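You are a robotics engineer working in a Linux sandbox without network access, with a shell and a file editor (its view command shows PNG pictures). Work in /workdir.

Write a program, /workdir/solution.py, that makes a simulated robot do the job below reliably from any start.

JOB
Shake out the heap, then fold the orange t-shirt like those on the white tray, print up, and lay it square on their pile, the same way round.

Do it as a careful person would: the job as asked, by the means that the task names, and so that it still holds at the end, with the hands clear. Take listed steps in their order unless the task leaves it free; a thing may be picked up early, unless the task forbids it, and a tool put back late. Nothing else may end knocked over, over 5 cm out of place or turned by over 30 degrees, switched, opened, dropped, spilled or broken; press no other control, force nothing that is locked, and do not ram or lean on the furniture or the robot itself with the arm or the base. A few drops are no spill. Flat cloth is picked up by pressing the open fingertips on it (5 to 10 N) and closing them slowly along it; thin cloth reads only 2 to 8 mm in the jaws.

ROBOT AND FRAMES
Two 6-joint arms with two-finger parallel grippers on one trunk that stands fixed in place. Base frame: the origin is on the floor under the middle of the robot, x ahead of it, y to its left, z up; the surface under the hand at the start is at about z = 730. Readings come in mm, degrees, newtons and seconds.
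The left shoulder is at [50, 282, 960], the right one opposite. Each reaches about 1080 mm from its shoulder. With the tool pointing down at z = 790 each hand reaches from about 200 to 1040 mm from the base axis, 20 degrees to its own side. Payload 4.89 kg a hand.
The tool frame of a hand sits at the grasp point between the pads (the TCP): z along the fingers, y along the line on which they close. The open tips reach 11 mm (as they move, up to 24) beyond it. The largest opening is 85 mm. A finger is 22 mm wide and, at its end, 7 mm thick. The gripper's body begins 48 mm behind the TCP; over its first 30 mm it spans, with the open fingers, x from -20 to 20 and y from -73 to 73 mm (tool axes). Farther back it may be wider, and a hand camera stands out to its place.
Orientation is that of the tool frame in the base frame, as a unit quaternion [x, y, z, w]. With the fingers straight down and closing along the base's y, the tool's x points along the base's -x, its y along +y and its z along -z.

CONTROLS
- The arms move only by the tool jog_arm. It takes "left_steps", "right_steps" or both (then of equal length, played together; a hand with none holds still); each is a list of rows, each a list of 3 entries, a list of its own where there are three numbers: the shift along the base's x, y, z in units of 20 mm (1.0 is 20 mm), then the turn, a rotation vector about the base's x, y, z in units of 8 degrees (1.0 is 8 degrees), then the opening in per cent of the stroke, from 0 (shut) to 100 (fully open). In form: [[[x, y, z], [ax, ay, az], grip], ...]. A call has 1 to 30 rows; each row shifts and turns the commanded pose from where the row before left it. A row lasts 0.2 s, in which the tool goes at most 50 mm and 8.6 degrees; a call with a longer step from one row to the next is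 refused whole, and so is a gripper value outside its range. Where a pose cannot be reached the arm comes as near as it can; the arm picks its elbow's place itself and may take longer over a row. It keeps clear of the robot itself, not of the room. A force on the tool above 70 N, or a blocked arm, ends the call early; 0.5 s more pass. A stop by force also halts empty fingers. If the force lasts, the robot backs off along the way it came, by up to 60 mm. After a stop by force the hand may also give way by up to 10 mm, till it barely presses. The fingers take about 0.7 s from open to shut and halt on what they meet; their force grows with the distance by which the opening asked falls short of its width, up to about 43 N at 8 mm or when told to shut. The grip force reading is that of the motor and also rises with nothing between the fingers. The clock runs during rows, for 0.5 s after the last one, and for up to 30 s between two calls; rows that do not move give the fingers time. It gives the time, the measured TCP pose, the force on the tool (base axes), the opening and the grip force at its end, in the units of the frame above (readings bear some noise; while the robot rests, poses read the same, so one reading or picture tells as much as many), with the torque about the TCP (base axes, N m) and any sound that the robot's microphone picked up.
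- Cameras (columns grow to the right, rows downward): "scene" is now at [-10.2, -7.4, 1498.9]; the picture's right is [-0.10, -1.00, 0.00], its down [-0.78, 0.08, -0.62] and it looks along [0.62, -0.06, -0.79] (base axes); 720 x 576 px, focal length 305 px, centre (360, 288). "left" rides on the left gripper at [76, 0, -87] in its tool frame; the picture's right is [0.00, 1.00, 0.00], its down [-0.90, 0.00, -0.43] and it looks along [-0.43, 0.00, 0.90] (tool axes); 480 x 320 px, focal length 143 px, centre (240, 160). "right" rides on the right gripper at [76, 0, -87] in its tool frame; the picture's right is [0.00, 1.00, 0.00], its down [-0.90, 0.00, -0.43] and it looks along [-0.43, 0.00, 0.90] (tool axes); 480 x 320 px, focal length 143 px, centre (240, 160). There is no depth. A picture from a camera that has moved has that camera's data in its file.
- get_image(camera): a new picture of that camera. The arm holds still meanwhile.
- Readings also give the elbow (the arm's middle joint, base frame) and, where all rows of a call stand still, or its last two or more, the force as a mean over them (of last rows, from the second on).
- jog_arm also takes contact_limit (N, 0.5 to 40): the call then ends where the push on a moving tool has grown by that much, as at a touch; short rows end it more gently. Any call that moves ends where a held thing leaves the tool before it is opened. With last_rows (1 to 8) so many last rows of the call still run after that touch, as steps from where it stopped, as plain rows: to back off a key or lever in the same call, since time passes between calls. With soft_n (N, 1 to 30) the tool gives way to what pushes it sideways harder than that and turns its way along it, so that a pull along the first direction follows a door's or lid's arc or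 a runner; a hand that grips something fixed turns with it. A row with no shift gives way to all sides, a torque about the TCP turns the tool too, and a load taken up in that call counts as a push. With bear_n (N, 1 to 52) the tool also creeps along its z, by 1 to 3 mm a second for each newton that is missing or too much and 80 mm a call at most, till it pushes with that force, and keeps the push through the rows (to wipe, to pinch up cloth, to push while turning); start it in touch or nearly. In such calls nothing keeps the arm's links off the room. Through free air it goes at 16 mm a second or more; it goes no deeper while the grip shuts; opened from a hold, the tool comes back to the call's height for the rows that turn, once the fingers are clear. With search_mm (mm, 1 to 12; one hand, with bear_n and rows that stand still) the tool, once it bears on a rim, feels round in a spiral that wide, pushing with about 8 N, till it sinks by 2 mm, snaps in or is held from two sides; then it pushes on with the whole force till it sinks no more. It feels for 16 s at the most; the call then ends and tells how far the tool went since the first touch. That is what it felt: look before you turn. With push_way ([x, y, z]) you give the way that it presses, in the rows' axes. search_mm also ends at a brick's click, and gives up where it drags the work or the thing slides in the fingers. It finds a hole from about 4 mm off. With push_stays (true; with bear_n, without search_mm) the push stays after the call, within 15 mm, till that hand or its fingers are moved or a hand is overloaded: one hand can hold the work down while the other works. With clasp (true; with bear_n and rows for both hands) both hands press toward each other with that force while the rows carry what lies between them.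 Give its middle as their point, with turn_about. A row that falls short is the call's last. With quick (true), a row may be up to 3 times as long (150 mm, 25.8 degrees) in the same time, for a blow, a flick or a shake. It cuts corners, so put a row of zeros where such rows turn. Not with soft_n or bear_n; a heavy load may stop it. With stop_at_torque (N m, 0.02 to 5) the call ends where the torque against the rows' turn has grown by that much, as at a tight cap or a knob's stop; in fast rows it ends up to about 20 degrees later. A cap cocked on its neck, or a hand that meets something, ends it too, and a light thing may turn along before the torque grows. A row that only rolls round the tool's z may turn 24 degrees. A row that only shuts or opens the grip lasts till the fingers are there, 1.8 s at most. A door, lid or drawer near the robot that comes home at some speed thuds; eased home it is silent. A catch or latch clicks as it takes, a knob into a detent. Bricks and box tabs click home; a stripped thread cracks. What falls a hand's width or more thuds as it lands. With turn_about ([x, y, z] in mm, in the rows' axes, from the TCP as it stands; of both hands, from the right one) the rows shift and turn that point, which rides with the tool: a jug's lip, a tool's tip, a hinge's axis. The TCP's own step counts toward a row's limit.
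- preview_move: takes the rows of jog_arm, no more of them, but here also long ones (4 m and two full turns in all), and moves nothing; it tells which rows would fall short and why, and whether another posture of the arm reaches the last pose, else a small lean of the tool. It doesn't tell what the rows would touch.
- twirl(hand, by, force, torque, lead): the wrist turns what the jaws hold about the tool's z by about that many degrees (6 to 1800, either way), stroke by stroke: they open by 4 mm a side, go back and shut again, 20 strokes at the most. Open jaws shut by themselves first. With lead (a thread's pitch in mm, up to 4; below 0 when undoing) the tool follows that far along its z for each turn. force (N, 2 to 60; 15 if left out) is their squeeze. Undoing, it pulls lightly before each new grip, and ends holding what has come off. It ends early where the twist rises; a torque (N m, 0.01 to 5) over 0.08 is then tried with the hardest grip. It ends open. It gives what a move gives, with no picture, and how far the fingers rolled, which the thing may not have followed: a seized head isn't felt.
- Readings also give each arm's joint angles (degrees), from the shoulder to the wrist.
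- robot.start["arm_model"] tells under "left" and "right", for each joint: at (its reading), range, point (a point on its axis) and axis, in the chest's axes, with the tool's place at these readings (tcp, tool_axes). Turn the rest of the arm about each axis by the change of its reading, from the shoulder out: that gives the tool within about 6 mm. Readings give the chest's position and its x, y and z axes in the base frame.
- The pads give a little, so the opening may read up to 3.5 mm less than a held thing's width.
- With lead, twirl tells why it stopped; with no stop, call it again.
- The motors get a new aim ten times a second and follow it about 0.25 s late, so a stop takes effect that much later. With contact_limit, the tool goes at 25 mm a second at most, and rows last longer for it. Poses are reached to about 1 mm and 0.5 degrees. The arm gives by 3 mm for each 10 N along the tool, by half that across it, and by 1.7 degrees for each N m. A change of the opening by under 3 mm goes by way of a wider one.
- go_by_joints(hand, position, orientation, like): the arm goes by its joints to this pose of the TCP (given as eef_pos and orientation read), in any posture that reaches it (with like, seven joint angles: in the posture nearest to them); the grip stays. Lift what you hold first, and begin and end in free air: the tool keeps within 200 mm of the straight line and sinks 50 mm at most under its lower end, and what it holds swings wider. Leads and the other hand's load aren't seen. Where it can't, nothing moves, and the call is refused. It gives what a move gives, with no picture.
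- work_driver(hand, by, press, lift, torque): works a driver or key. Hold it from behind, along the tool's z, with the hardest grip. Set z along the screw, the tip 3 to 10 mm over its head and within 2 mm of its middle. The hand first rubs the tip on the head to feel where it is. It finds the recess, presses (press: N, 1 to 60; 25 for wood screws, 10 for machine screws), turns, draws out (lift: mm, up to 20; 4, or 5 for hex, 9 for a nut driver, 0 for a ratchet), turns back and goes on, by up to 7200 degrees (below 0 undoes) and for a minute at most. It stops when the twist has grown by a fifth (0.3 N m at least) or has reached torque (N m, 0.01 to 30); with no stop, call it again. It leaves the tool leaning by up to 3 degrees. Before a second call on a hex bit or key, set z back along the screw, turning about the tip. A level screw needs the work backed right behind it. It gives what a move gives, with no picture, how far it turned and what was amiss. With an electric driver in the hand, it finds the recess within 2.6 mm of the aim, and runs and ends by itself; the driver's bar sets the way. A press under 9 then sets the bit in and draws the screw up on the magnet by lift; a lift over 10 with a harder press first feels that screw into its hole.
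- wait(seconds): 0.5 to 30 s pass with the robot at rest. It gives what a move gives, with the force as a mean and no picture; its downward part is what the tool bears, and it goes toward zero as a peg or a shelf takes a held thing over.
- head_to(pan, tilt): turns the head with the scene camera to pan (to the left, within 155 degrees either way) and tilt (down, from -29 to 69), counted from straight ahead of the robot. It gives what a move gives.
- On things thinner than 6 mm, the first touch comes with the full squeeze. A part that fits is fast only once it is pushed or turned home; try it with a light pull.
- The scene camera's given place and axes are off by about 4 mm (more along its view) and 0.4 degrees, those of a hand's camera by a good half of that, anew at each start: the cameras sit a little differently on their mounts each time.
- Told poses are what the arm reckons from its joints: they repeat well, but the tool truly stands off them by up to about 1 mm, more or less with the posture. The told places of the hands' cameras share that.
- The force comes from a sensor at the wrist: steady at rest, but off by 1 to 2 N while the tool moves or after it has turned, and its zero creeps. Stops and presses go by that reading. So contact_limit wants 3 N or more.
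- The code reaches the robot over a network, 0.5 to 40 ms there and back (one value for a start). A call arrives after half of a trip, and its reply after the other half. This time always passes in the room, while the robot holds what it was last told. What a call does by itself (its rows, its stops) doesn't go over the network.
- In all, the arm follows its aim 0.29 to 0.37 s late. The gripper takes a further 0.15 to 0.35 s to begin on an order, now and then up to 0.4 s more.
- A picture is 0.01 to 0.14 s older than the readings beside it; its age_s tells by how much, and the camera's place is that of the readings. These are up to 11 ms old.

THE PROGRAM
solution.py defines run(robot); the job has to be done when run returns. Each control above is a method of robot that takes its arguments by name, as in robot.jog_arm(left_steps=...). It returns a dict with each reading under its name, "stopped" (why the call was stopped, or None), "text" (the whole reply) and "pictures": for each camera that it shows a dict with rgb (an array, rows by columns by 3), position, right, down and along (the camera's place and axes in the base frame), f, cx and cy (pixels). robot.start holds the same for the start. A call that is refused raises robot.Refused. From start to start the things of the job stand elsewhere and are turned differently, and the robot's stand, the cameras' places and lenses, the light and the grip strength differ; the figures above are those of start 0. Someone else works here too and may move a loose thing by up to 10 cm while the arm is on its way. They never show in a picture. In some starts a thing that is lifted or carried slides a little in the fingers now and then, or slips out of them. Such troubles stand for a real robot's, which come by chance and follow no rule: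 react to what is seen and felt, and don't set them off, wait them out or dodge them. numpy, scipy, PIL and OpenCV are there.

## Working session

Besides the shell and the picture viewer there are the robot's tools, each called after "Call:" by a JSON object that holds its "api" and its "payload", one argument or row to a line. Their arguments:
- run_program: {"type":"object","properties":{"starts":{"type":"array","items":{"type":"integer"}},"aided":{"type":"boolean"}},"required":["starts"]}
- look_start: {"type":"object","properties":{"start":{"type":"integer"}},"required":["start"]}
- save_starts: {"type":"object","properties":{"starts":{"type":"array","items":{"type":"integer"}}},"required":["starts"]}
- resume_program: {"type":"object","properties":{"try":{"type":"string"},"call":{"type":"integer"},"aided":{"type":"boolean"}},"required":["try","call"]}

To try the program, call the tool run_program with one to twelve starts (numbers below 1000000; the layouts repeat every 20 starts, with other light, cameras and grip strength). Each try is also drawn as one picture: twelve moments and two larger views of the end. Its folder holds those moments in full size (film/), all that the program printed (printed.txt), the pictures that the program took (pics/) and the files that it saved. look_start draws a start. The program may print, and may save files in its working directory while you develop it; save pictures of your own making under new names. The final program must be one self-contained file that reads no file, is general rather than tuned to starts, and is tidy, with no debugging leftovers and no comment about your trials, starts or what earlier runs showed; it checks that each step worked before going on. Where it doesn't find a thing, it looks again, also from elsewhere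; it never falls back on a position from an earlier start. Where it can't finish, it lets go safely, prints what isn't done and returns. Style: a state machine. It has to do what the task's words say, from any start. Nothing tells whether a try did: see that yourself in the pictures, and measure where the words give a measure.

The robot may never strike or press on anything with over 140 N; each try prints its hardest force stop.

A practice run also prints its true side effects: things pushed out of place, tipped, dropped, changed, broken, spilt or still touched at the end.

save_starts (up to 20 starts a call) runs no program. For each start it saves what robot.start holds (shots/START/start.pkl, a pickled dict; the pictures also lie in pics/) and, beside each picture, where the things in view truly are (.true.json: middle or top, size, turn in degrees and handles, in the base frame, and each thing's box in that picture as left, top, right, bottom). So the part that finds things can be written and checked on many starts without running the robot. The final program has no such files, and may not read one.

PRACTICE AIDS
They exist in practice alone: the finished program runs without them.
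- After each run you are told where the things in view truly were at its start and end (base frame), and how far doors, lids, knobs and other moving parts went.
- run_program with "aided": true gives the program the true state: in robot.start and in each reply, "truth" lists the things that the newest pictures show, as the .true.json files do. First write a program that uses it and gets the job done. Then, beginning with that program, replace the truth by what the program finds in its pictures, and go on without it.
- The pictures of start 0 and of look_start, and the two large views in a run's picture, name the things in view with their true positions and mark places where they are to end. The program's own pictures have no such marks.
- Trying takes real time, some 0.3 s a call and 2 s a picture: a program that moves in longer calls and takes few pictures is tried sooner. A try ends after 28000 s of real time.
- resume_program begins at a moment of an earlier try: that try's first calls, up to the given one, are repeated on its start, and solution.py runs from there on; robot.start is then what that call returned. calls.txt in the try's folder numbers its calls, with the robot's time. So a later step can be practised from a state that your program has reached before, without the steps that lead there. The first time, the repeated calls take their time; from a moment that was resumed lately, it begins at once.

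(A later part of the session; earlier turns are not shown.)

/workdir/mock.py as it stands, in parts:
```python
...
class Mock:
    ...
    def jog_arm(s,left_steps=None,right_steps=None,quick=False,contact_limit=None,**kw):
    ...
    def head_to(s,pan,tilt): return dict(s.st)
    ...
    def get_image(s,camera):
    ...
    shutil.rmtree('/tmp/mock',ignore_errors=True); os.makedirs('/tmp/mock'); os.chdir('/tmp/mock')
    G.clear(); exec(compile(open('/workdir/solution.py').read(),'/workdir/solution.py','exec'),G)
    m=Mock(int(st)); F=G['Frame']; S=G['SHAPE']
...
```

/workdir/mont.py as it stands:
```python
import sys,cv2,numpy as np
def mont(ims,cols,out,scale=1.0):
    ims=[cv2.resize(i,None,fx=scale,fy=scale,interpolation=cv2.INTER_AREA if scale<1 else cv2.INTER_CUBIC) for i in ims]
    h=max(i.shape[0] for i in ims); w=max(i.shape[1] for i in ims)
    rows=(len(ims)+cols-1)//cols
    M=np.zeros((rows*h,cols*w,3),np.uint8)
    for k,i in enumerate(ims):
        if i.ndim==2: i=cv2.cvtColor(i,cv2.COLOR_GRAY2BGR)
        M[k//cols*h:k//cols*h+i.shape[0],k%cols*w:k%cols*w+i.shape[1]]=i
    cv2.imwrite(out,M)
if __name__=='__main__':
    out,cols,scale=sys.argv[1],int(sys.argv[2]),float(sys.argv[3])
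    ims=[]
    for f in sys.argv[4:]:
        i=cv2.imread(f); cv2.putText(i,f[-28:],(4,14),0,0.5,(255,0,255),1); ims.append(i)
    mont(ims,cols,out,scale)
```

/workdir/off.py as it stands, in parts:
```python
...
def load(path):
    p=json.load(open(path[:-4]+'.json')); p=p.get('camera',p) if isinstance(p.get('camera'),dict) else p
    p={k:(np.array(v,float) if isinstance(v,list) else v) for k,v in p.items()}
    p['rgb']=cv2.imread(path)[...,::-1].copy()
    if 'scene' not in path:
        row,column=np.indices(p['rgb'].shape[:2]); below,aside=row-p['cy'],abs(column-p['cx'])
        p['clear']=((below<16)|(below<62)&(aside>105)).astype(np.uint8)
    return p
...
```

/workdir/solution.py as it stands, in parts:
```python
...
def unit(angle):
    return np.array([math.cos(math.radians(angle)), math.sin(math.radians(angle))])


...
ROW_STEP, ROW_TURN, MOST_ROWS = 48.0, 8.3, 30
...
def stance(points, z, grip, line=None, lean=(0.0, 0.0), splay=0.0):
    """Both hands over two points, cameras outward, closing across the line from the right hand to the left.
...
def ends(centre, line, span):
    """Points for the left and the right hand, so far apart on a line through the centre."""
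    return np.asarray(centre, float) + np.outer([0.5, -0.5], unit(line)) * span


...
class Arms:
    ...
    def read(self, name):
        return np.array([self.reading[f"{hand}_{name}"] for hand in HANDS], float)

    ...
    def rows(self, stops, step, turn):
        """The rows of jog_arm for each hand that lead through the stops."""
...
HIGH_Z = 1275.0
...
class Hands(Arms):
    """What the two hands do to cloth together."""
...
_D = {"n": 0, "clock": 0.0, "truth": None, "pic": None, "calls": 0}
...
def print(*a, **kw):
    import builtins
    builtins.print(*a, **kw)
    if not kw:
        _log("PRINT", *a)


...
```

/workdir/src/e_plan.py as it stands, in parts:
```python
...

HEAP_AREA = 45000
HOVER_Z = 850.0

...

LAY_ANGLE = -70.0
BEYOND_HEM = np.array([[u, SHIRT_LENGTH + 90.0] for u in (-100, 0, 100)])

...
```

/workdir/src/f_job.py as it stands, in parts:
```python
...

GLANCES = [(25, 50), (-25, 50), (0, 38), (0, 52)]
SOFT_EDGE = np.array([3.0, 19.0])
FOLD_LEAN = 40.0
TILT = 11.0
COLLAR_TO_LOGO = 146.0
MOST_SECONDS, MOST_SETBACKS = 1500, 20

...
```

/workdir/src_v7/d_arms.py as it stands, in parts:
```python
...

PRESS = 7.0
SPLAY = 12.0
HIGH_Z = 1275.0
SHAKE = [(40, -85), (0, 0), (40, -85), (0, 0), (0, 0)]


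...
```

View /workdir/runs/022_start65/film/01_37s.png

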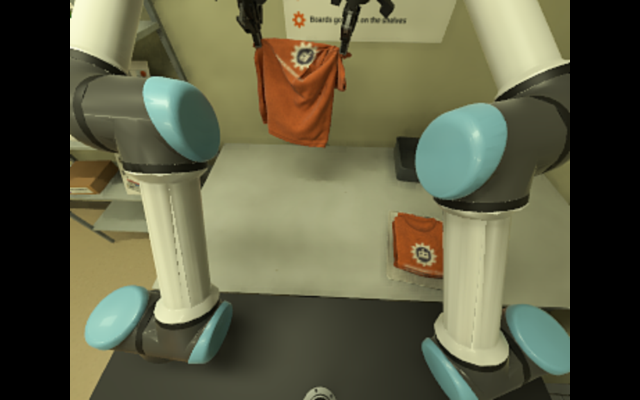

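View /workdir/runs/022_start65/film.png

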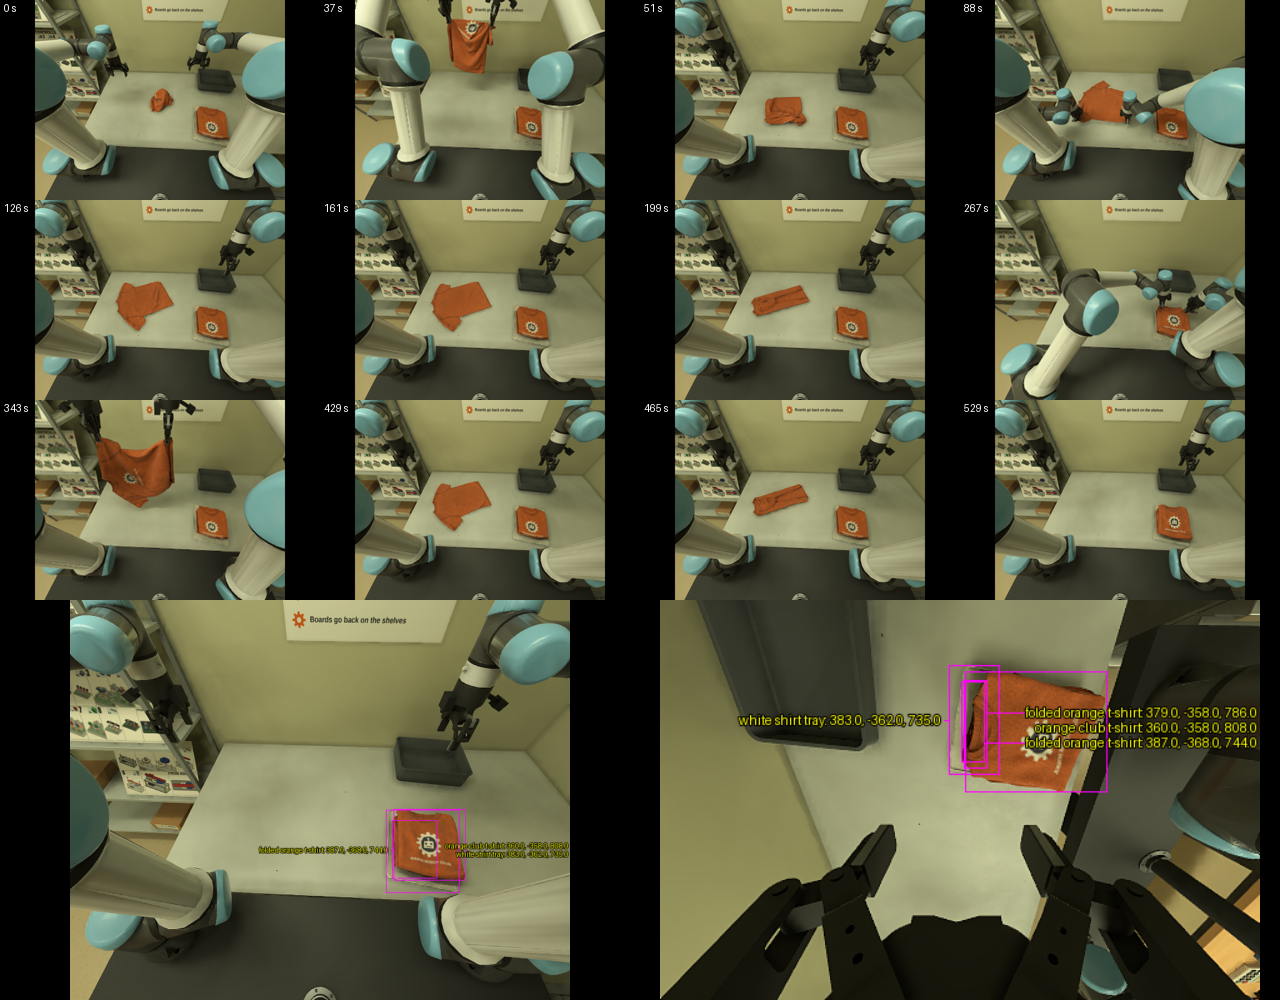

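```bash
cd /workdir && grep -l "passed its limit" runs/*/log.txt | head -20; grep -h "passed its limit" runs/*/log.txt | grep jog | cut -c1-330 | head -20; cat kin.py | head -60; cat coll.py | head -50
```

```text
runs/006_start3/log.txt
runs/011_start17/log.txt
runs/022_start65/log.txt
00:52:54 t=195.3 #78   jog 10 {'quick': True} stopped in row 5 (right hand): the force on the tool passed its limit at 70 N (the readings are from after the stop); the commanded pose is now the measured one ([569.2, 357.2, 1293.8], 7.2, [0.1, 1.1, -0.5]) ([568.4, 23.3, 1292.9], 0.0, [-0.1, 0.3, -0.2]) TEXT clock: 195.3 | left_ee
05:19:49 t=202.2 #118   jog 13 {} stopped in row 7 (left hand): the force on the tool passed its limit at 101 N (the readings are from after the stop); the commanded pose is now the measured one ([753.7, 160.2, 992.1], 85.1, [-23.0, -36.6, -0.9]) ([482.9, -193.2, 1002.7], 85.1, [29.6, 34.8, -2.7]) TEXT clock: 202.2 | left_eef_po
05:20:24 t=205.1 #121   jog 8 {} stopped in row 3 (left hand): the force on the tool passed its limit at 103 N (the readings are from after the stop); the commanded pose is now the measured one ([726.1, 195.7, 1045.5], 79.6, [3.3, -2.5, -0.2]) ([469.2, -226.8, 1057.6], 85.1, [2.6, -0.6, 1.7]) TEXT clock: 205.1 | left_eef_pos: [7
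08:23:12 t=37.2 #23   jog 12 {} stopped in row 8 (right hand): the force on the tool passed its limit at 70 N (the readings are from after the stop); the commanded pose is now the measured one ([754.8, 223.3, 1296.8], 6.4, [0.1, 0.6, 1.6]) ([704.8, -33.9, 1296.5], 3.3, [-0.8, -1.1, -0.4]) TEXT clock: 37.2 | left_eef_pos: [754.8,
import pickle,numpy as np
from scipy.spatial.transform import Rotation as Rot
from scipy.optimize import least_squares
from base import down
M=pickle.load(open('/workdir/shots/0/start.pkl','rb'))['arm_model']
IDX=[0,1,3,4,5,6]
def fk(h,q,pts=False):
    m=M[h]; R=np.eye(3); t=np.zeros(3); P=[]
    for k,i in enumerate(IDX):
        a=np.array(m['axis'][i]); p=np.array(m['point'][i])
        P.append(R@p+t+[0,0,960])
        r=Rot.from_rotvec(a*np.radians(q[k]-m['at'][i])).as_matrix()
        t=R@(p-r@p)+t; R=R@r
    pos=R@np.array(m['tcp'])+t+[0,0,960]; rot=R@np.array(m['tool_axes']).T
    return (pos,rot,np.array(P)) if pts else (pos,rot)
def ik(h,p,r,q0=None):
    m=M[h]
    q0=np.array([m['at'][i] for i in IDX]) if q0 is None else q0
    lo=np.array([m['range'][i][0] for i in IDX]); hi=np.array([m['range'][i][1] for i in IDX])
    def f(q):
        a,b=fk(h,q); return np.r_[a-p,200*(Rot.from_matrix(b)*r.inv()).as_rotvec()]
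    s=least_squares(f,np.clip(q0,lo+1e-3,hi-1e-3),bounds=(lo,hi),max_nfev=40)
    return s.x,np.linalg.norm(s.fun)
def follow(h,poses,q=None,n=6,verbose=True):
    if q is None: q=np.array([M[h]['at'][i] for i in IDX])
    for p,r in poses:
        p0,r0=fk(h,q); r0=Rot.from_matrix(r0); v=(r*r0.inv()).as_rotvec(); worst=0
        for k in range(1,n+1):
            q,e=ik(h,p0+(np.array(p)-p0)*k/n,Rot.from_rotvec(v*k/n)*r0,q); worst=max(worst,e)
        if verbose: print(h,p,'q',q.round(0),'err %.1f worst %.1f'%(e,worst),'pts',fk(h,q,True)[2][2:].round(0).tolist())
    return q
def aim(z,x):
    z=np.array(z,float); z/=np.linalg.norm(z); x=np.array(x,float); x-=z*(x@z); x/=np.linalg.norm(x)
    return Rot.from_matrix(np.stack([x,np.cross(z,x),z],1))
import numpy as np, kin, re, glob
from scipy.spatial.transform import Rotation as Rot
def caps(h,q):
    pos,rot,P=kin.fk(h,q,True)
    off=P[1]-P[0]; n=off/np.linalg.norm(off)      # toward the inside
    elbow_in=P[2]+n*131; z=rot[:,2]; w3=P[5]; w2=P[4]; w1=P[3]
    ax5=(w3-w2)/np.linalg.norm(w3-w2)
    w3c=pos-z*242+0*z
    C={'shoulder':(P[0],P[1]+n*10,62),'upper':(P[1],elbow_in,56),'elbow':(P[2],elbow_in+n*10,62),'fore':(P[2],w1,45),'w1':(w1-n*15,w2,42),'w2':(w2-ax5*15,w3c,42),'w3':(w3c-z*15,pos-z*130,42),'grip':(pos-z*130,pos-z*55,42),'cam':(pos-z*110,pos+rot@np.array([76,0,-87]),20)}
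    return C
def segd(a,b,c,d):
    t=np.linspace(0,1,25)[:,None]; p=a+(b-a)*t; v=d-c; s=np.clip((p-c)@v/(v@v),0,1)[:,None]
    return np.linalg.norm(p-c-s*v,axis=1).min()
def gaps(ql,qr,n=3):
    L,R=caps('left',ql),caps('right',qr)
    return sorted((round(segd(*L[a][:2],*R[b][:2])-L[a][2]-R[b][2]),a,b) for a in L for b in R)[:n]
if __name__=='__main__':
    pos,rot,P=kin.fk('left',np.array([3.93,4.93,92.37,97.42,90.02,3.94]),True); print(P,pos)
    for f in sorted(glob.glob('runs/008*/log.txt')):
        n=0
        for l in open(f):
            if 'TEXT' in l and n<3:
                m=re.findall(r'\(\[([-\d., ]+)\], ',l); o=re.search(r'left_orientation: (\[.*?\])',l)
                pl,pr=np.array(eval(m[0])),np.array(eval(m[1])); rl=Rot.from_quat(eval(o[1]))
                yaw=(rl*Rot.from_quat([0,1,0,0]).inv()).as_rotvec(degrees=True)
                line=np.degrees(np.arctan2(*(pl-pr)[1::-1]))
                rr=Rot.from_rotvec([0,0,np.radians(line)])*Rot.from_quat([0,1,0,0])
                if pl[1]<0: rr=Rot.from_rotvec(12*np.array([np.sin(np.radians(line)),-np.cos(np.radians(line)),0]),degrees=True)*rr
                ql=kin.follow('left',[(pl,rl)],verbose=False); qr=kin.follow('right',[(pr,rr)],verbose=False)
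                print(f[5:17],pl,pr,gaps(ql,qr)); n+=1
```

```bash
cd /workdir && cat src/[a-f]_*.py > solution.py && cat >> solution.py <<'EOF'


def run(robot):
    h = Hands(robot)
    h.grips = np.zeros(2)
    askew = 15
    now = h.now()
    points = ends((375, 150 + 45), 90 - askew, 258)
    way = unit(180 - askew)
    over = stance(points - 465 * way, HIGH_Z, 0)
    print(now.round(1), over.round(1))
    left, right = h.rows([over], ROW_STEP, ROW_TURN)
    for l, r in zip(left, right):
        rd = robot.jog_arm(left_steps=[l], right_steps=[r])
        print(rd["stopped"], rd["right_eef_pos"], rd["right_wrist_force"], rd["right_opening"], rd["right_gripper_force"], rd["left_gripper_force"], rd["right_joint angles"], rd["left_joint angles"])
    robot.head_to(pan=0, tilt=-10)
    robot.get_image(camera="scene")
    robot.head_to(pan=0, tilt=15)
    robot.get_image(camera="scene")
EOF
grep -n "STAGE\|stage" runs/022_start65/log.txt | head -3; sed -n 1,3p runs/022_start65/calls.txt
```

```text
1 3.0 s jog_arm
2 3.0 s get_image
3 6.0 s jog_arm
```

Call:
{"api": "resume_program", "payload": {
  "try": "022_start65",
  "call": 22
}}

```text
start 65: the program ran to its end; ended at 48 s after 12 calls; force stops 0; side effects: club shirt is still touched; picture: runs/023_start65/film.png
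truly, at the start (base frame, mm): orange club t-shirt middle [574.0, 20.0, 765.0], its own corners (two of the hem, then the upper outer ends) [[493.0, 25.0, 732.0], [569.0, 43.0, 731.0], [591.0, -78.0, 731.0], [513.0, 93.0, 733.0]], the middle of its top edge [665.0, -33.0, 731.0], 17% lying open; folded orange t-shirt middle [376.0, -357.0, 786.0], turned -100.0 degrees; folded orange t-shirt middle [377.0, -371.0, 765.0], turned -99.0 degrees; gray shirt tote middle [833.0, -499.0, 772.0], turned 85.0 degrees; folded orange t-shirt middle [384.0, -367.0, 744.0], turned -102.0 degrees; white shirt tray middle [380.0, -361.0, 735.0], turned -100.0 degrees
truly, at the end (base frame, mm): orange club t-shirt middle [816.0, 73.0, 1196.0], its own corners (two of the hem, then the upper outer ends) [[854.0, 202.0, 1039.0], [797.0, -30.0, 987.0], [752.0, -61.0, 1191.0], [865.0, 190.0, 1226.0]], the middle of its top edge [788.0, -58.0, 1269.0], 13% lying open
[[ 5.0010e+02  2.7880e+02  1.2749e+03 -9.0000e+01 -1.0000e-01 -2.0000e-01
   0.0000e+00]
 [ 5.0120e+02  2.0800e+01  1.2753e+03  9.0200e+01 -1.0000e-01 -2.0000e-01
   0.0000e+00]] [[ 857.5  199.3 1275.  -105.     0.     0.     0. ]
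 [ 790.8  -50.  1275.    75.     0.     0.     0. ]]
None [535.9, 12.2, 1298.3] [-1.2, -1.2, -0.7] 3.3 42.9 12.1 [30.2, 27.0, 0.0, 31.9, 58.9, 90.2, -58.0] [1.8, 4.0, 0.0, 62.5, 66.4, 89.7, -90.3]
None [569.6, 1.8, 1299.6] [-0.2, -1.2, 0.0] 3.3 43.0 12.3 [27.9, 30.5, 0.0, 26.4, 57.9, 90.0, -58.3] [2.7, 10.5, 0.0, 54.9, 65.3, 89.8, -91.0]
None [603.4, -6.9, 1299.0] [-0.5, -0.7, -0.8] 3.3 42.7 12.4 [25.7, 31.0, 0.0, 26.8, 62.1, 89.3, -59.0] [3.3, 17.5, 0.0, 45.8, 63.4, 89.8, -92.2]
None [638.3, -16.2, 1298.0] [-0.2, -1.4, -1.0] 3.3 42.1 11.9 [23.5, 32.1, 0.0, 26.4, 66.1, 88.7, -59.2] [4.0, 25.8, 0.0, 33.9, 59.7, 89.8, -93.5]
None [673.4, -25.6, 1298.2] [-0.7, -0.6, -0.9] 3.3 42.8 12.6 [21.4, 32.7, 0.0, 27.1, 71.4, 87.8, -59.0] [4.2, 31.2, 0.0, 26.6, 61.9, 89.0, -95.0]
None [709.0, -35.0, 1298.0] [-0.7, -0.6, -1.0] 3.3 42.8 11.6 [19.6, 34.2, 0.0, 26.2, 75.7, 87.3, -59.0] [4.4, 33.3, 0.0, 25.8, 70.1, 87.9, -96.7]
None [744.8, -44.8, 1297.1] [-0.5, -0.5, -0.8] 3.3 42.8 11.9 [17.7, 35.0, 0.0, 27.1, 81.9, 86.4, -58.6] [4.5, 35.1, 0.0, 26.2, 79.3, 86.5, -98.0]
None [780.9, -54.5, 1296.6] [-0.7, -0.5, -1.3] 3.3 43.1 12.0 [16.0, 36.7, 0.0, 26.7, 87.3, 85.5, -57.9] [4.6, 37.2, 0.0, 26.5, 88.9, 85.4, -99.5]
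```

```bash
cd /workdir && python3 -c "
import pickle
M=pickle.load(open('shots/0/start.pkl','rb'))['arm_model']
print(M['right']['range'])
"; python3 - <<'EOF'
import re
s=open('/workdir/solution.py').read()
i=s.rindex('def run(robot):')
s=s[:i]+'''def run(robot):
    h = Hands(robot)
    h.grips = np.zeros(2)
    askew = 15
    back = h.now()
    points = ends((375, 150 + 45), 90 - askew, 258)
    way = unit(180 - askew)
    over = stance(points - 465 * way, HIGH_Z, 0)
    for goal in (over, back, over, back, over):
        left, right = h.rows([goal, goal, goal], ROW_STEP, ROW_TURN)
        rd = h.reading = robot.jog_arm(left_steps=left, right_steps=right)
        print(rd["stopped"], rd["right_eef_pos"], rd["right_wrist_force"], rd["right_opening"], rd["right_gripper_force"], rd["left_gripper_force"], rd["right_joint angles"], rd["left_joint angles"])
'''
open('/workdir/solution.py','w').write(s)
EOF
```

```text
[[-170.0, 170.0], [-95.0, 112.0], [0.0, 0.0], [2.0, 164.0], [-66.0, 273.0], [-170.0, 170.0], [-175.0, 175.0]]
```

Call:
{"api": "resume_program", "payload": {
  "try": "022_start65",
  "call": 22
}}

```text
start 65: the program ran to its end; ended at 49 s after 5 calls; force stops 0; side effects: club shirt is still touched; picture: runs/024_start65/film.png
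truly, at the start (base frame, mm): orange club t-shirt middle [574.0, 20.0, 765.0], its own corners (two of the hem, then the upper outer ends) [[493.0, 25.0, 732.0], [569.0, 43.0, 731.0], [591.0, -78.0, 731.0], [513.0, 93.0, 733.0]], the middle of its top edge [665.0, -33.0, 731.0], 17% lying open; folded orange t-shirt middle [376.0, -357.0, 786.0], turned -100.0 degrees; folded orange t-shirt middle [377.0, -371.0, 765.0], turned -99.0 degrees; gray shirt tote middle [833.0, -499.0, 772.0], turned 85.0 degrees; folded orange t-shirt middle [384.0, -367.0, 744.0], turned -102.0 degrees; white shirt tray middle [380.0, -361.0, 735.0], turned -100.0 degrees
truly, at the end (base frame, mm): orange club t-shirt middle [817.0, 73.0, 1193.0], its own corners (two of the hem, then the upper outer ends) [[856.0, 197.0, 1037.0], [795.0, -24.0, 981.0], [753.0, -57.0, 1186.0], [867.0, 189.0, 1225.0]], the middle of its top edge [790.0, -57.0, 1267.0], 13% lying open
None [781.0, -54.1, 1296.2] [-1.0, -1.4, -0.4] 3.3 43.1 12.1 [16.0, 36.4, 0.0, 27.3, 87.9, 85.7, -58.1] [4.5, 37.5, 0.0, 26.0, 88.6, 85.1, -99.5]
None [501.7, 20.6, 1298.3] [-0.5, -0.8, 0.1] 3.3 43.3 11.0 [32.5, 23.1, 0.0, 37.9, 60.9, 89.9, -57.2] [0.9, -2.5, 0.0, 69.2, 66.9, 89.9, -89.4]
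None [782.3, -54.3, 1296.4] [-0.7, -1.4, -1.0] 3.3 43.4 10.5 [16.0, 37.4, 0.0, 25.3, 86.3, 85.6, -58.6] [4.8, 37.8, 0.0, 25.6, 88.4, 85.6, -99.1]
None [501.0, 20.9, 1298.2] [-0.4, -1.6, -0.6] 3.3 42.7 42.8 [32.7, 23.1, 0.0, 38.0, 61.0, 90.4, -57.1] [0.7, -2.8, 0.0, 69.5, 67.1, 89.7, -89.4]
None [782.2, -54.6, 1295.3] [-0.9, -0.8, -0.4] 3.3 43.3 42.7 [15.9, 36.7, 0.0, 26.8, 87.5, 85.3, -58.4] [4.7, 37.9, 0.0, 25.3, 88.2, 85.4, -99.1]
```

```bash
cd /workdir && rm -rf src_v8 && cp -r src src_v8 && python3 - <<'EOF'
import re
def sub(f,a,b):
    s=open(f).read(); assert s.count(a)==1,(f,a); open(f,'w').write(s.replace(a,b))
sub('src/f_job.py','''GLANCES = [(25, 50), (-25, 50), (0, 38), (0, 52)]
SOFT_EDGE = np.array([3.0, 19.0])
FOLD_LEAN = 40.0
TILT = 11.0
COLLAR_TO_LOGO = 146.0
''','''GLANCES = [(25, 50), (-25, 50), (0, 38), (0, 52)]  # pan and tilt of the head
SOFT_EDGE = np.array([3.0, 19.0])  # what the rounded edges add to the width and length of the pile's top
FOLD_LEAN = 40.0
TILT = 11.0  # of the line from hem to sleeve, at which the shirt hangs straight
COLLAR_TO_LOGO = 146.0
''')
sub('src/d_arms.py','''PRESS = 7.0
SPLAY = 12.0
HIGH_Z = 1275.0
SHAKE = [(40, -85), (0, 0), (40, -85), (0, 0), (0, 0)]
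''','''PRESS = 7.0  # newtons
SPLAY = 12.0
HIGH_Z = 1275.0  # from here the shirt hangs clear of the table
SHAKE = [(40, -85), (0, 0), (40, -85), (0, 0), (0, 0)]  # ahead and up
''')
sub('src/e_plan.py','''HEAP_AREA = 45000
''','''HEAP_AREA = 45000  # square mm; a shirt that covers less is still a heap
''')
sub('src/e_plan.py','''LAY_ANGLE = -70.0
''','''LAY_ANGLE = -70.0  # from collar to hem, so that both arms reach every fold
''')
EOF
cat > src/zz_var.py <<'EOF'


def _variant(s):
    _D["cap"] = 900
EOF
./build.sh final && python3 -m pyflakes solution.py; awk 'length>120' solution.py | head; grep -n "truth\|open(\|pickle\|_log\|debug" solution.py
```

```text
1082 solution.py
python3.13: No module named pyflakes
```

Call:
{"api": "run_program", "payload": {
  "starts": [100,101,102,103,104,105,106,107,108,109,110,111]
}}

```text
start 100: the program ran to its end; ended at 286 s after 156 calls; force stops 0; side effects: none; picture: runs/025_start100/film.png
truly, at the start (base frame, mm): orange club t-shirt middle [556.0, 0.0, 765.0], its own corners (two of the hem, then the upper outer ends) [[637.0, -5.0, 732.0], [561.0, -23.0, 731.0], [539.0, 98.0, 731.0], [617.0, -73.0, 733.0]], the middle of its top edge [465.0, 53.0, 731.0], 17% lying open; folded orange t-shirt middle [419.0, -359.0, 786.0], turned -120.0 degrees; folded orange t-shirt middle [418.0, -362.0, 765.0], turned -118.0 degrees; folded orange t-shirt middle [426.0, -360.0, 744.0], turned -121.0 degrees; white shirt tray middle [422.0, -364.0, 735.0], turned -120.0 degrees; gray shirt tote middle [783.0, -435.0, 772.0], turned 97.0 degrees
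truly, at the end (base frame, mm): orange club t-shirt middle [412.0, -358.0, 808.0], its own corners (two of the hem, then the upper outer ends) [[512.0, -370.0, 809.0], [474.0, -452.0, 807.0], [408.0, -415.0, 805.0], [444.0, -387.0, 809.0]], the middle of its top edge [523.0, -416.0, 797.0], 30% lying open; folded orange t-shirt middle [419.0, -359.0, 786.0], turned -120.0 degrees; folded orange t-shirt middle [418.0, -362.0, 765.0], turned -118.0 degrees; folded orange t-shirt middle [426.0, -360.0, 744.0], turned -121.0 degrees; white shirt tray middle [422.0, -363.0, 735.0], turned -120.0 degrees
Done: the shirt is folded and lies square on the pile.

start 101: the program ran to its end; ended at 282 s after 157 calls; force stops 0; side effects: none; picture: runs/025_start101/film.png
truly, at the start (base frame, mm): orange club t-shirt middle [556.0, 0.0, 765.0], its own corners (two of the hem, then the upper outer ends) [[637.0, -5.0, 732.0], [561.0, -23.0, 731.0], [539.0, 98.0, 731.0], [617.0, -73.0, 733.0]], the middle of its top edge [465.0, 53.0, 731.0], 17% lying open; gray shirt tote middle [794.0, -455.0, 772.0], turned 70.0 degrees; folded orange t-shirt middle [359.0, -380.0, 786.0], turned -89.0 degrees; folded orange t-shirt middle [365.0, -385.0, 765.0], turned -88.0 degrees; folded orange t-shirt middle [367.0, -381.0, 744.0], turned -91.0 degrees; white shirt tray middle [364.0, -383.0, 735.0], turned -90.0 degrees
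truly, at the end (base frame, mm): orange club t-shirt middle [353.0, -377.0, 809.0], its own corners (two of the hem, then the upper outer ends) [[430.0, -318.0, 805.0], [435.0, -437.0, 812.0], [408.0, -439.0, 808.0], [385.0, -359.0, 809.0]], the middle of its top edge [478.0, -353.0, 797.0], 30% lying open; folded orange t-shirt middle [359.0, -380.0, 786.0], turned -89.0 degrees; folded orange t-shirt middle [365.0, -385.0, 765.0], turned -88.0 degrees; folded orange t-shirt middle [367.0, -381.0, 744.0], turned -91.0 degrees; white shirt tray middle [364.0, -383.0, 735.0], turned -90.0 degrees
Done: the shirt is folded and lies square on the pile.

start 102: the program ran to its end; ended at 259 s after 134 calls; force stops 0; side effects: none; picture: runs/025_start102/film.png
truly, at the start (base frame, mm): orange club t-shirt middle [656.0, 0.0, 765.0], its own corners (two of the hem, then the upper outer ends) [[737.0, -5.0, 732.0], [661.0, -23.0, 731.0], [639.0, 98.0, 731.0], [717.0, -73.0, 733.0]], the middle of its top edge [565.0, 53.0, 731.0], 17% lying open; folded orange t-shirt middle [517.0, -320.0, 786.0], turned -114.0 degrees; folded orange t-shirt middle [516.0, -327.0, 765.0], turned -112.0 degrees; folded orange t-shirt middle [524.0, -322.0, 744.0], turned -115.0 degrees; white shirt tray middle [520.0, -325.0, 735.0], turned -114.0 degrees
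truly, at the end (base frame, mm): orange club t-shirt middle [502.0, -321.0, 808.0], its own corners (two of the hem, then the upper outer ends) [[600.0, -315.0, 810.0], [561.0, -390.0, 806.0], [511.0, -392.0, 805.0], [556.0, -355.0, 810.0]], the middle of its top edge [624.0, -378.0, 797.0], 30% lying open; folded orange t-shirt middle [517.0, -320.0, 786.0], turned -114.0 degrees; folded orange t-shirt middle [516.0, -327.0, 765.0], turned -112.0 degrees; folded orange t-shirt middle [524.0, -322.0, 744.0], turned -115.0 degrees; white shirt tray middle [520.0, -325.0, 735.0], turned -114.0 degrees
Done: the shirt is folded and lies square on the pile.

start 103: the program ran to its end; ended at 250 s after 138 calls; force stops 0; side effects: none; picture: runs/025_start103/film.png
truly, at the start (base frame, mm): orange club t-shirt middle [556.0, -50.0, 765.0], its own corners (two of the hem, then the upper outer ends) [[637.0, -55.0, 732.0], [561.0, -73.0, 731.0], [539.0, 48.0, 731.0], [617.0, -123.0, 733.0]], the middle of its top edge [465.0, 3.0, 731.0], 17% lying open; folded orange t-shirt middle [404.0, -320.0, 786.0], turned -75.0 degrees; folded orange t-shirt middle [410.0, -321.0, 765.0], turned -73.0 degrees; folded orange t-shirt middle [414.0, -313.0, 744.0], turned -76.0 degrees; white shirt tray middle [409.0, -322.0, 735.0], turned -75.0 degrees; gray shirt tote middle [831.0, -478.0, 772.0], turned 96.0 degrees
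truly, at the end (base frame, mm): orange club t-shirt middle [392.0, -330.0, 808.0], its own corners (two of the hem, then the upper outer ends) [[466.0, -253.0, 804.0], [488.0, -349.0, 806.0], [444.0, -372.0, 805.0], [452.0, -360.0, 823.0]], the middle of its top edge [521.0, -292.0, 797.0], 30% lying open; folded orange t-shirt middle [404.0, -320.0, 786.0], turned -75.0 degrees; folded orange t-shirt middle [410.0, -321.0, 765.0], turned -73.0 degrees; folded orange t-shirt middle [414.0, -313.0, 744.0], turned -76.0 degrees; white shirt tray middle [409.0, -322.0, 735.0], turned -75.0 degrees
Done: the shirt is folded and lies square on the pile.

start 104: the program ran to its end; ended at 316 s after 176 calls; force stops 0; side effects: none; picture: runs/025_start104/film.png
truly, at the start (base frame, mm): orange club t-shirt middle [574.0, 20.0, 765.0], its own corners (two of the hem, then the upper outer ends) [[493.0, 25.0, 732.0], [569.0, 43.0, 731.0], [591.0, -78.0, 731.0], [513.0, 93.0, 733.0]], the middle of its top edge [665.0, -33.0, 731.0], 17% lying open; folded orange t-shirt middle [421.0, -310.0, 786.0], turned -71.0 degrees; folded orange t-shirt middle [427.0, -314.0, 765.0], turned -70.0 degrees; folded orange t-shirt middle [431.0, -304.0, 744.0], turned -73.0 degrees; white shirt tray middle [426.0, -311.0, 735.0], turned -71.0 degrees
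truly, at the end (base frame, mm): orange club t-shirt middle [414.0, -316.0, 808.0], its own corners (two of the hem, then the upper outer ends) [[480.0, -230.0, 804.0], [509.0, -318.0, 804.0], [463.0, -356.0, 805.0], [459.0, -324.0, 814.0]], the middle of its top edge [537.0, -272.0, 792.0], 29% lying open; folded orange t-shirt middle [421.0, -310.0, 786.0], turned -71.0 degrees; folded orange t-shirt middle [427.0, -314.0, 765.0], turned -70.0 degrees; folded orange t-shirt middle [431.0, -304.0, 744.0], turned -73.0 degrees; white shirt tray middle [426.0, -311.0, 735.0], turned -71.0 degrees
Done: the shirt is folded and lies square on the pile.

start 105: the program ran to its end; ended at 282 s after 150 calls; force stops 0; side effects: none; picture: runs/025_start105/film.png
truly, at the start (base frame, mm): orange club t-shirt middle [574.0, 20.0, 765.0], its own corners (two of the hem, then the upper outer ends) [[493.0, 25.0, 732.0], [569.0, 43.0, 731.0], [591.0, -78.0, 731.0], [513.0, 93.0, 733.0]], the middle of its top edge [665.0, -33.0, 731.0], 17% lying open; folded orange t-shirt middle [376.0, -357.0, 786.0], turned -100.0 degrees; folded orange t-shirt middle [377.0, -371.0, 765.0], turned -99.0 degrees; folded orange t-shirt middle [384.0, -367.0, 744.0], turned -102.0 degrees; white shirt tray middle [380.0, -361.0, 735.0], turned -100.0 degrees; gray shirt tote middle [833.0, -499.0, 772.0], turned 85.0 degrees
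truly, at the end (base frame, mm): orange club t-shirt middle [364.0, -358.0, 809.0], its own corners (two of the hem, then the upper outer ends) [[468.0, -328.0, 805.0], [436.0, -398.0, 808.0], [397.0, -413.0, 808.0], [388.0, -328.0, 804.0]], the middle of its top edge [491.0, -376.0, 798.0], 29% lying open; folded orange t-shirt middle [376.0, -357.0, 786.0], turned -100.0 degrees; folded orange t-shirt middle [377.0, -371.0, 765.0], turned -99.0 degrees; folded orange t-shirt middle [384.0, -367.0, 744.0], turned -102.0 degrees; white shirt tray middle [380.0, -361.0, 735.0], turned -100.0 degrees
Done: the shirt is folded and lies square on the pile.

start 106: the program ran to its end; ended at 255 s after 135 calls; force stops 0; side effects: none; picture: runs/025_start106/film.png
truly, at the start (base frame, mm): orange club t-shirt middle [574.0, 20.0, 765.0], its own corners (two of the hem, then the upper outer ends) [[493.0, 25.0, 732.0], [569.0, 43.0, 731.0], [591.0, -78.0, 731.0], [513.0, 93.0, 733.0]], the middle of its top edge [665.0, -33.0, 731.0], 17% lying open; folded orange t-shirt middle [378.0, -304.0, 786.0], turned -82.0 degrees; folded orange t-shirt middle [385.0, -305.0, 765.0], turned -81.0 degrees; folded orange t-shirt middle [390.0, -299.0, 744.0], turned -84.0 degrees; white shirt tray middle [383.0, -307.0, 735.0], turned -83.0 degrees; gray shirt tote middle [806.0, -444.0, 772.0], turned 84.0 degrees
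truly, at the end (base frame, mm): orange club t-shirt middle [360.0, -305.0, 809.0], its own corners (two of the hem, then the upper outer ends) [[427.0, -239.0, 813.0], [449.0, -354.0, 808.0], [401.0, -320.0, 808.0], [399.0, -262.0, 801.0]], the middle of its top edge [482.0, -275.0, 801.0], 30% lying open; folded orange t-shirt middle [378.0, -304.0, 786.0], turned -82.0 degrees; folded orange t-shirt middle [385.0, -305.0, 765.0], turned -81.0 degrees; folded orange t-shirt middle [390.0, -299.0, 744.0], turned -84.0 degrees; white shirt tray middle [383.0, -307.0, 735.0], turned -83.0 degrees
Done: the shirt is folded and lies square on the pile.

start 107: the program ran to its end; ended at 446 s after 248 calls; force stops 0; side effects: none; picture: runs/025_start107/film.png
truly, at the start (base frame, mm): orange club t-shirt middle [674.0, -80.0, 765.0], its own corners (two of the hem, then the upper outer ends) [[593.0, -75.0, 732.0], [669.0, -57.0, 731.0], [691.0, -178.0, 731.0], [613.0, -7.0, 733.0]], the middle of its top edge [765.0, -133.0, 731.0], 17% lying open; folded orange t-shirt middle [490.0, -389.0, 786.0], turned -70.0 degrees; folded orange t-shirt middle [496.0, -394.0, 765.0], turned -69.0 degrees; folded orange t-shirt middle [500.0, -384.0, 744.0], turned -71.0 degrees; white shirt tray middle [495.0, -390.0, 735.0], turned -70.0 degrees; gray shirt tote middle [883.0, -555.0, 772.0], turned 76.0 degrees
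truly, at the end (base frame, mm): orange club t-shirt middle [493.0, -394.0, 808.0], its own corners (two of the hem, then the upper outer ends) [[559.0, -307.0, 804.0], [596.0, -416.0, 805.0], [547.0, -438.0, 805.0], [536.0, -391.0, 814.0]], the middle of its top edge [608.0, -347.0, 790.0], 30% lying open; folded orange t-shirt middle [490.0, -389.0, 786.0], turned -70.0 degrees; folded orange t-shirt middle [496.0, -394.0, 765.0], turned -69.0 degrees; folded orange t-shirt middle [500.0, -384.0, 744.0], turned -71.0 degrees; white shirt tray middle [495.0, -390.0, 735.0], turned -70.0 degrees
Done: the shirt is folded and lies square on the pile.

start 108: the program ran to its end; ended at 287 s after 155 calls; force stops 0; side effects: none; picture: runs/025_start108/film.png
truly, at the start (base frame, mm): orange club t-shirt middle [556.0, 0.0, 765.0], its own corners (two of the hem, then the upper outer ends) [[637.0, -5.0, 732.0], [561.0, -23.0, 731.0], [539.0, 98.0, 731.0], [617.0, -73.0, 733.0]], the middle of its top edge [465.0, 53.0, 731.0], 17% lying open; folded orange t-shirt middle [385.0, -367.0, 786.0], turned -73.0 degrees; folded orange t-shirt middle [392.0, -369.0, 765.0], turned -72.0 degrees; folded orange t-shirt middle [396.0, -360.0, 744.0], turned -75.0 degrees; white shirt tray middle [391.0, -369.0, 735.0], turned -73.0 degrees; gray shirt tote middle [792.0, -468.0, 772.0], turned 76.0 degrees
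truly, at the end (base frame, mm): orange club t-shirt middle [378.0, -368.0, 809.0], its own corners (two of the hem, then the upper outer ends) [[459.0, -280.0, 809.0], [493.0, -391.0, 806.0], [419.0, -385.0, 808.0], [380.0, -320.0, 814.0]], the middle of its top edge [494.0, -328.0, 798.0], 29% lying open; folded orange t-shirt middle [385.0, -367.0, 786.0], turned -73.0 degrees; folded orange t-shirt middle [392.0, -369.0, 765.0], turned -72.0 degrees; folded orange t-shirt middle [396.0, -360.0, 744.0], turned -75.0 degrees; white shirt tray middle [391.0, -369.0, 735.0], turned -73.0 degrees
Done: the shirt is folded and lies square on the pile.

start 109: the program ran to its end; ended at 402 s after 221 calls; force stops 0; side effects: none; picture: runs/025_start109/film.png
truly, at the start (base frame, mm): orange club t-shirt middle [574.0, 20.0, 765.0], its own corners (two of the hem, then the upper outer ends) [[493.0, 25.0, 732.0], [569.0, 43.0, 731.0], [591.0, -78.0, 731.0], [513.0, 93.0, 733.0]], the middle of its top edge [665.0, -33.0, 731.0], 17% lying open; folded orange t-shirt middle [372.0, -366.0, 786.0], turned -84.0 degrees; folded orange t-shirt middle [378.0, -367.0, 765.0], turned -82.0 degrees; folded orange t-shirt middle [384.0, -362.0, 744.0], turned -85.0 degrees; white shirt tray middle [377.0, -369.0, 735.0], turned -84.0 degrees
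truly, at the end (base frame, mm): orange club t-shirt middle [366.0, -369.0, 809.0], its own corners (two of the hem, then the upper outer ends) [[448.0, -296.0, 804.0], [445.0, -418.0, 811.0], [411.0, -391.0, 801.0], [387.0, -321.0, 804.0]], the middle of its top edge [492.0, -355.0, 795.0], 30% lying open; folded orange t-shirt middle [372.0, -366.0, 786.0], turned -84.0 degrees; folded orange t-shirt middle [378.0, -367.0, 765.0], turned -82.0 degrees; folded orange t-shirt middle [384.0, -362.0, 744.0], turned -85.0 degrees; white shirt tray middle [377.0, -369.0, 735.0], turned -84.0 degrees
Done: the shirt is folded and lies square on the pile.

start 110: the program did not end by itself; ended at 196 s after 113 calls; force stops 0; side effects: the physics blew up; club shirt is still touched; pressed on the robot itself with the arm or base; picture: runs/025_start110/film.png
truly, at the start (base frame, mm): orange club t-shirt middle [574.0, 20.0, 765.0], its own corners (two of the hem, then the upper outer ends) [[493.0, 25.0, 732.0], [569.0, 43.0, 731.0], [591.0, -78.0, 731.0], [513.0, 93.0, 733.0]], the middle of its top edge [665.0, -33.0, 731.0], 17% lying open; folded orange t-shirt middle [398.0, -358.0, 786.0], turned -107.0 degrees; folded orange t-shirt middle [399.0, -371.0, 765.0], turned -105.0 degrees; folded orange t-shirt middle [406.0, -364.0, 744.0], turned -108.0 degrees; white shirt tray middle [402.0, -362.0, 735.0], turned -107.0 degrees
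fold_side: a move was stopped: stopped in row 1: the simulation cannot go on; the commanded pose is now the measured one

start 111: the program ran to its end; ended at 249 s after 135 calls; force stops 0; side effects: none; picture: runs/025_start111/film.png
truly, at the start (base frame, mm): orange club t-shirt middle [556.0, 0.0, 765.0], its own corners (two of the hem, then the upper outer ends) [[637.0, -5.0, 732.0], [561.0, -23.0, 731.0], [539.0, 98.0, 731.0], [617.0, -73.0, 733.0]], the middle of its top edge [465.0, 53.0, 731.0], 17% lying open; folded orange t-shirt middle [416.0, -327.0, 786.0], turned -110.0 degrees; folded orange t-shirt middle [416.0, -337.0, 765.0], turned -109.0 degrees; folded orange t-shirt middle [423.0, -331.0, 744.0], turned -112.0 degrees; white shirt tray middle [420.0, -332.0, 735.0], turned -111.0 degrees
truly, at the end (base frame, mm): orange club t-shirt middle [412.0, -322.0, 808.0], its own corners (two of the hem, then the upper outer ends) [[519.0, -301.0, 806.0], [485.0, -409.0, 807.0], [438.0, -381.0, 805.0], [465.0, -363.0, 813.0]], the middle of its top edge [531.0, -367.0, 795.0], 30% lying open; folded orange t-shirt middle [416.0, -327.0, 786.0], turned -110.0 degrees; folded orange t-shirt middle [416.0, -337.0, 765.0], turned -109.0 degrees; folded orange t-shirt middle [423.0, -331.0, 744.0], turned -112.0 degrees; white shirt tray middle [420.0, -332.0, 735.0], turned -111.0 degrees
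Done: the shirt is folded and lies square on the pile.
```

```bash
cd /workdir && ls runs/025_start110 runs/025_start110/film && ls runs/025_start110/pics | tail -8 && tail -22 runs/025_start110/calls.txt && cat runs/025_start110/printed.txt
```

```text
runs/025_start110:
calls.txt
film
film.png
pics
printed.txt
solution.py

runs/025_start110/film:
00_0s.png
01_16s.png
02_32s.png
03_53s.png
04_67s.png
05_84s.png
06_94s.png
07_114s.png
08_137s.png
09_153s.png
10_163s.png
11_195s.png
117_left.json
117_left.png
118_right.json
118_right.png
128_left.json
128_left.png
129_right.json
129_right.png
92 162.7 s get_image
93 165.6 s jog_arm
94 165.6 s get_image
95 169.3 s jog_arm
96 169.3 s get_image
97 169.3 s get_image
98 171.4 s jog_arm
99 172.5 s jog_arm
100 173.3 s jog_arm
101 176.0 s jog_arm
102 179.4 s jog_arm
103 181.9 s jog_arm
104 184.5 s jog_arm
105 184.5 s get_image
106 184.6 s get_image
107 186.7 s jog_arm
108 187.7 s jog_arm
109 188.5 s jog_arm
110 189.3 s jog_arm
111 191.4 s jog_arm
112 194.7 s jog_arm
113 196.1 s jog_arm
fold_side: a move was stopped: stopped in row 1: the simulation cannot go on; the commanded pose is now the measured one
```

View /workdir/runs/025_start110/film.png

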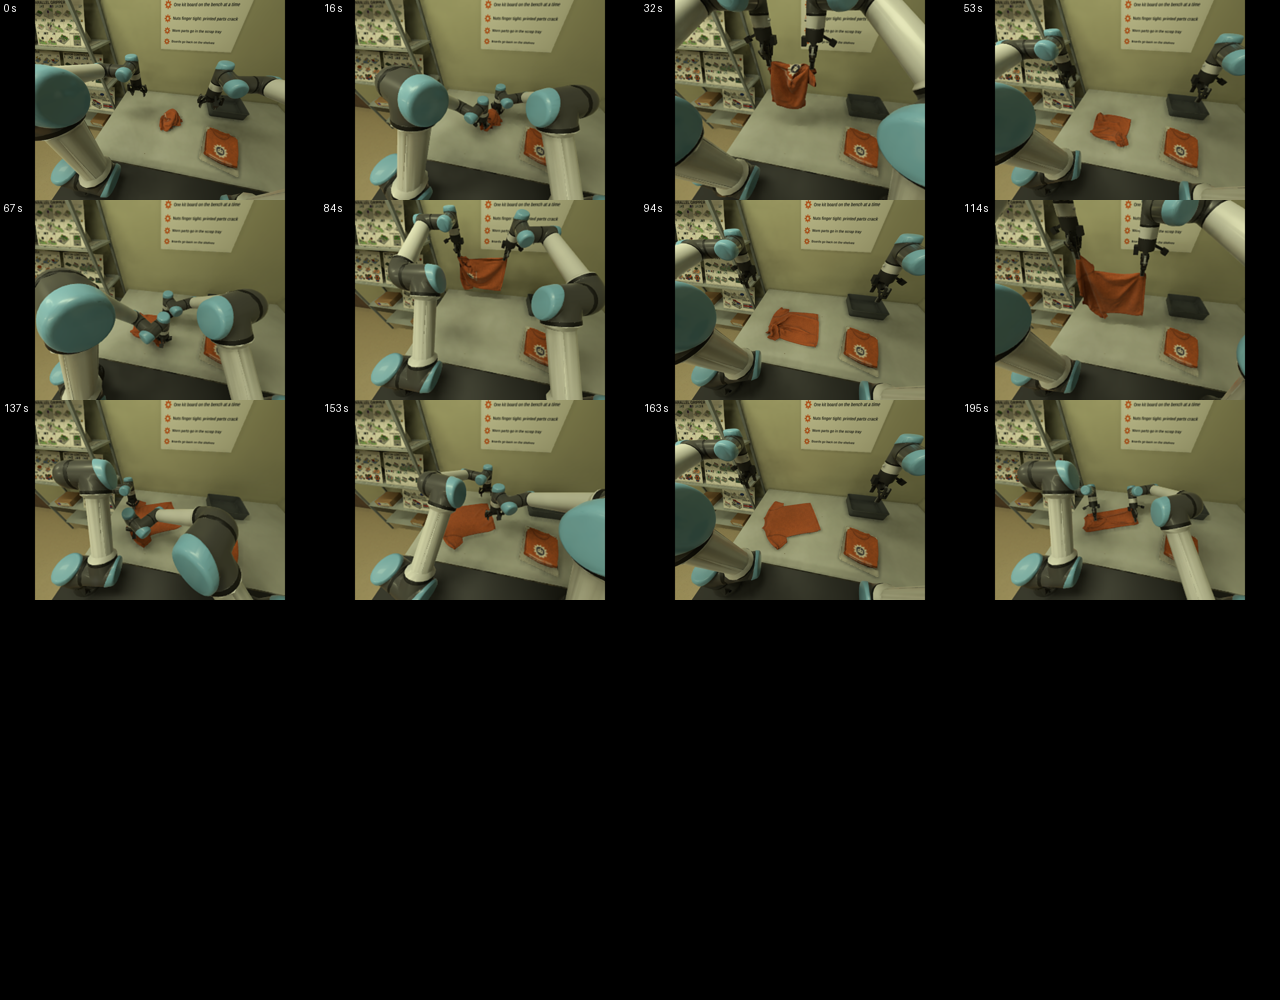

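View /workdir/runs/025_start110/film/11_195s.png

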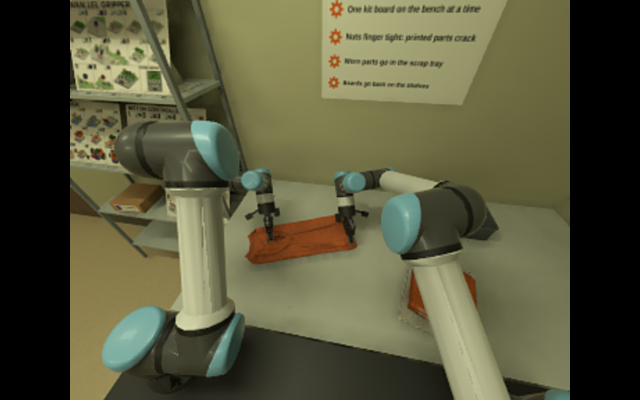

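```bash
cd /workdir && ls -la --time-style=full-iso runs/025_start1*/film.png | cut -c30-; ls -la --time-style=full-iso runs/024_start65/film.png | cut -c30-; grep -l -i "cannot go on\|blew" runs/*/printed.txt runs/*/log.txt 2>/dev/null; ls runs | wc -l; cp solution.py final_v8.py; cat off.py; cat mz.py | head -60
```

```text
937 1970-01-01 00:00:00.000000000 +0000 runs/025_start100/film.png
715 1970-01-01 00:00:00.000000000 +0000 runs/025_start101/film.png
978 1970-01-01 00:00:00.000000000 +0000 runs/025_start102/film.png
464 1970-01-01 00:00:00.000000000 +0000 runs/025_start103/film.png
149 1970-01-01 00:00:00.000000000 +0000 runs/025_start104/film.png
453 1970-01-01 00:00:00.000000000 +0000 runs/025_start105/film.png
877 1970-01-01 00:00:00.000000000 +0000 runs/025_start106/film.png
244 1970-01-01 00:00:00.000000000 +0000 runs/025_start107/film.png
133 1970-01-01 00:00:00.000000000 +0000 runs/025_start108/film.png
840 1970-01-01 00:00:00.000000000 +0000 runs/025_start109/film.png
694 1970-01-01 00:00:00.000000000 +0000 runs/025_start110/film.png
730 1970-01-01 00:00:00.000000000 +0000 runs/025_start111/film.png
55 1970-01-01 00:00:00.000000000 +0000 runs/024_start65/film.png
runs/006_start4/printed.txt
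runs/025_start110/printed.txt
runs/006_start4/log.txt
146
import glob,json,re,cv2,numpy as np
from mont import mont
G={}
exec(''.join(open(f).read() for f in sorted(glob.glob('/workdir/src/[a-f]_*.py'))),G)
globals().update({k:v for k,v in G.items() if not k.startswith('__')})
def load(path):
    p=json.load(open(path[:-4]+'.json')); p=p.get('camera',p) if isinstance(p.get('camera'),dict) else p
    p={k:(np.array(v,float) if isinstance(v,list) else v) for k,v in p.items()}
    p['rgb']=cv2.imread(path)[...,::-1].copy()
    if 'scene' not in path:
        row,column=np.indices(p['rgb'].shape[:2]); below,aside=row-p['cy'],abs(column-p['cx'])
        p['clear']=((below<16)|(below<62)&(aside>105)).astype(np.uint8)
    return p
def draw(view,centre,half=(300,330),lines=(),dots=(),text='',scale=1.0):
    im=np.ascontiguousarray(np.clip(view.rgb,0,255).astype(np.uint8)[...,::-1])
    im=cv2.resize(im,None,fx=scale,fy=scale,interpolation=cv2.INTER_CUBIC)
    px=lambda p: np.round((to_cell(p)+0.5)*scale-0.5).astype(np.int32)
    for l,c in lines: cv2.polylines(im,[px(l)],True,c,1)
    for d,c in dots: cv2.circle(im,tuple(px(d).tolist()),3,c,-1)
    c=px(centre); h=(np.array(half)/CELL*scale).astype(int)
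    im=cv2.getRectSubPix(im,(2*int(h[1]),2*int(h[0])),(float(c[0]),float(c[1])))[::-1,::-1].copy()
    for k,t in enumerate(text.split('\n')): cv2.putText(im,t,(3,12+13*k),0,0.42,(255,0,0),1)
    return im
def true_pile(s):
    T=json.load(open(f'/workdir/shots/{s%20}/pics/000_scene.true.json'))['things']
    return max([t for t in T if t['name'].startswith('folded')],key=lambda t:t['centre'][2])
"""mz.py RUN PATTERN [scale] [maxcols] [starts]: one row per start"""
import sys,glob,cv2,numpy as np,re
from mont import mont
run,pat=sys.argv[1],sys.argv[2]; sc=float(sys.argv[3]) if len(sys.argv)>3 else 1; mc=int(sys.argv[4]) if len(sys.argv)>4 else 7
dirs=sorted(glob.glob(f'runs/{run}_start*'),key=lambda d:int(d.split('start')[1]))
if len(sys.argv)>5: dirs=[d for d in dirs if d.split('start')[1] in sys.argv[5].split(',')]
rows=[]
for d in dirs:
    fs=sorted([f for f in glob.glob(d+'/d*.png') if re.search(pat,f.split('/')[-1])],key=lambda f:int(re.findall(r'/d(\d+)_',f)[0]))
    ims=[]
    for f in fs:
        i=cv2.imread(f)
        if 'scene' in f:
            h,w=i.shape[:2]; i=i[max(h//2-270,0):h//2+130,w//2-290:w//2+130]; i=cv2.resize(i,(304,272),interpolation=cv2.INTER_AREA)
        cv2.putText(i,d.split('start')[1]+':'+f.split('/')[-1][:-4],(3,i.shape[0]-5),0,0.42,(255,0,255),1); ims.append(i)
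    if ims: rows.append(ims[:mc] if mc>0 else ims[mc:])
n=max(map(len,rows)); flat=[]
for r in rows: flat+=r+[np.zeros((2,2,3),np.uint8)]*(n-len(r))
mont(flat,n,'v/a.png',sc)
```

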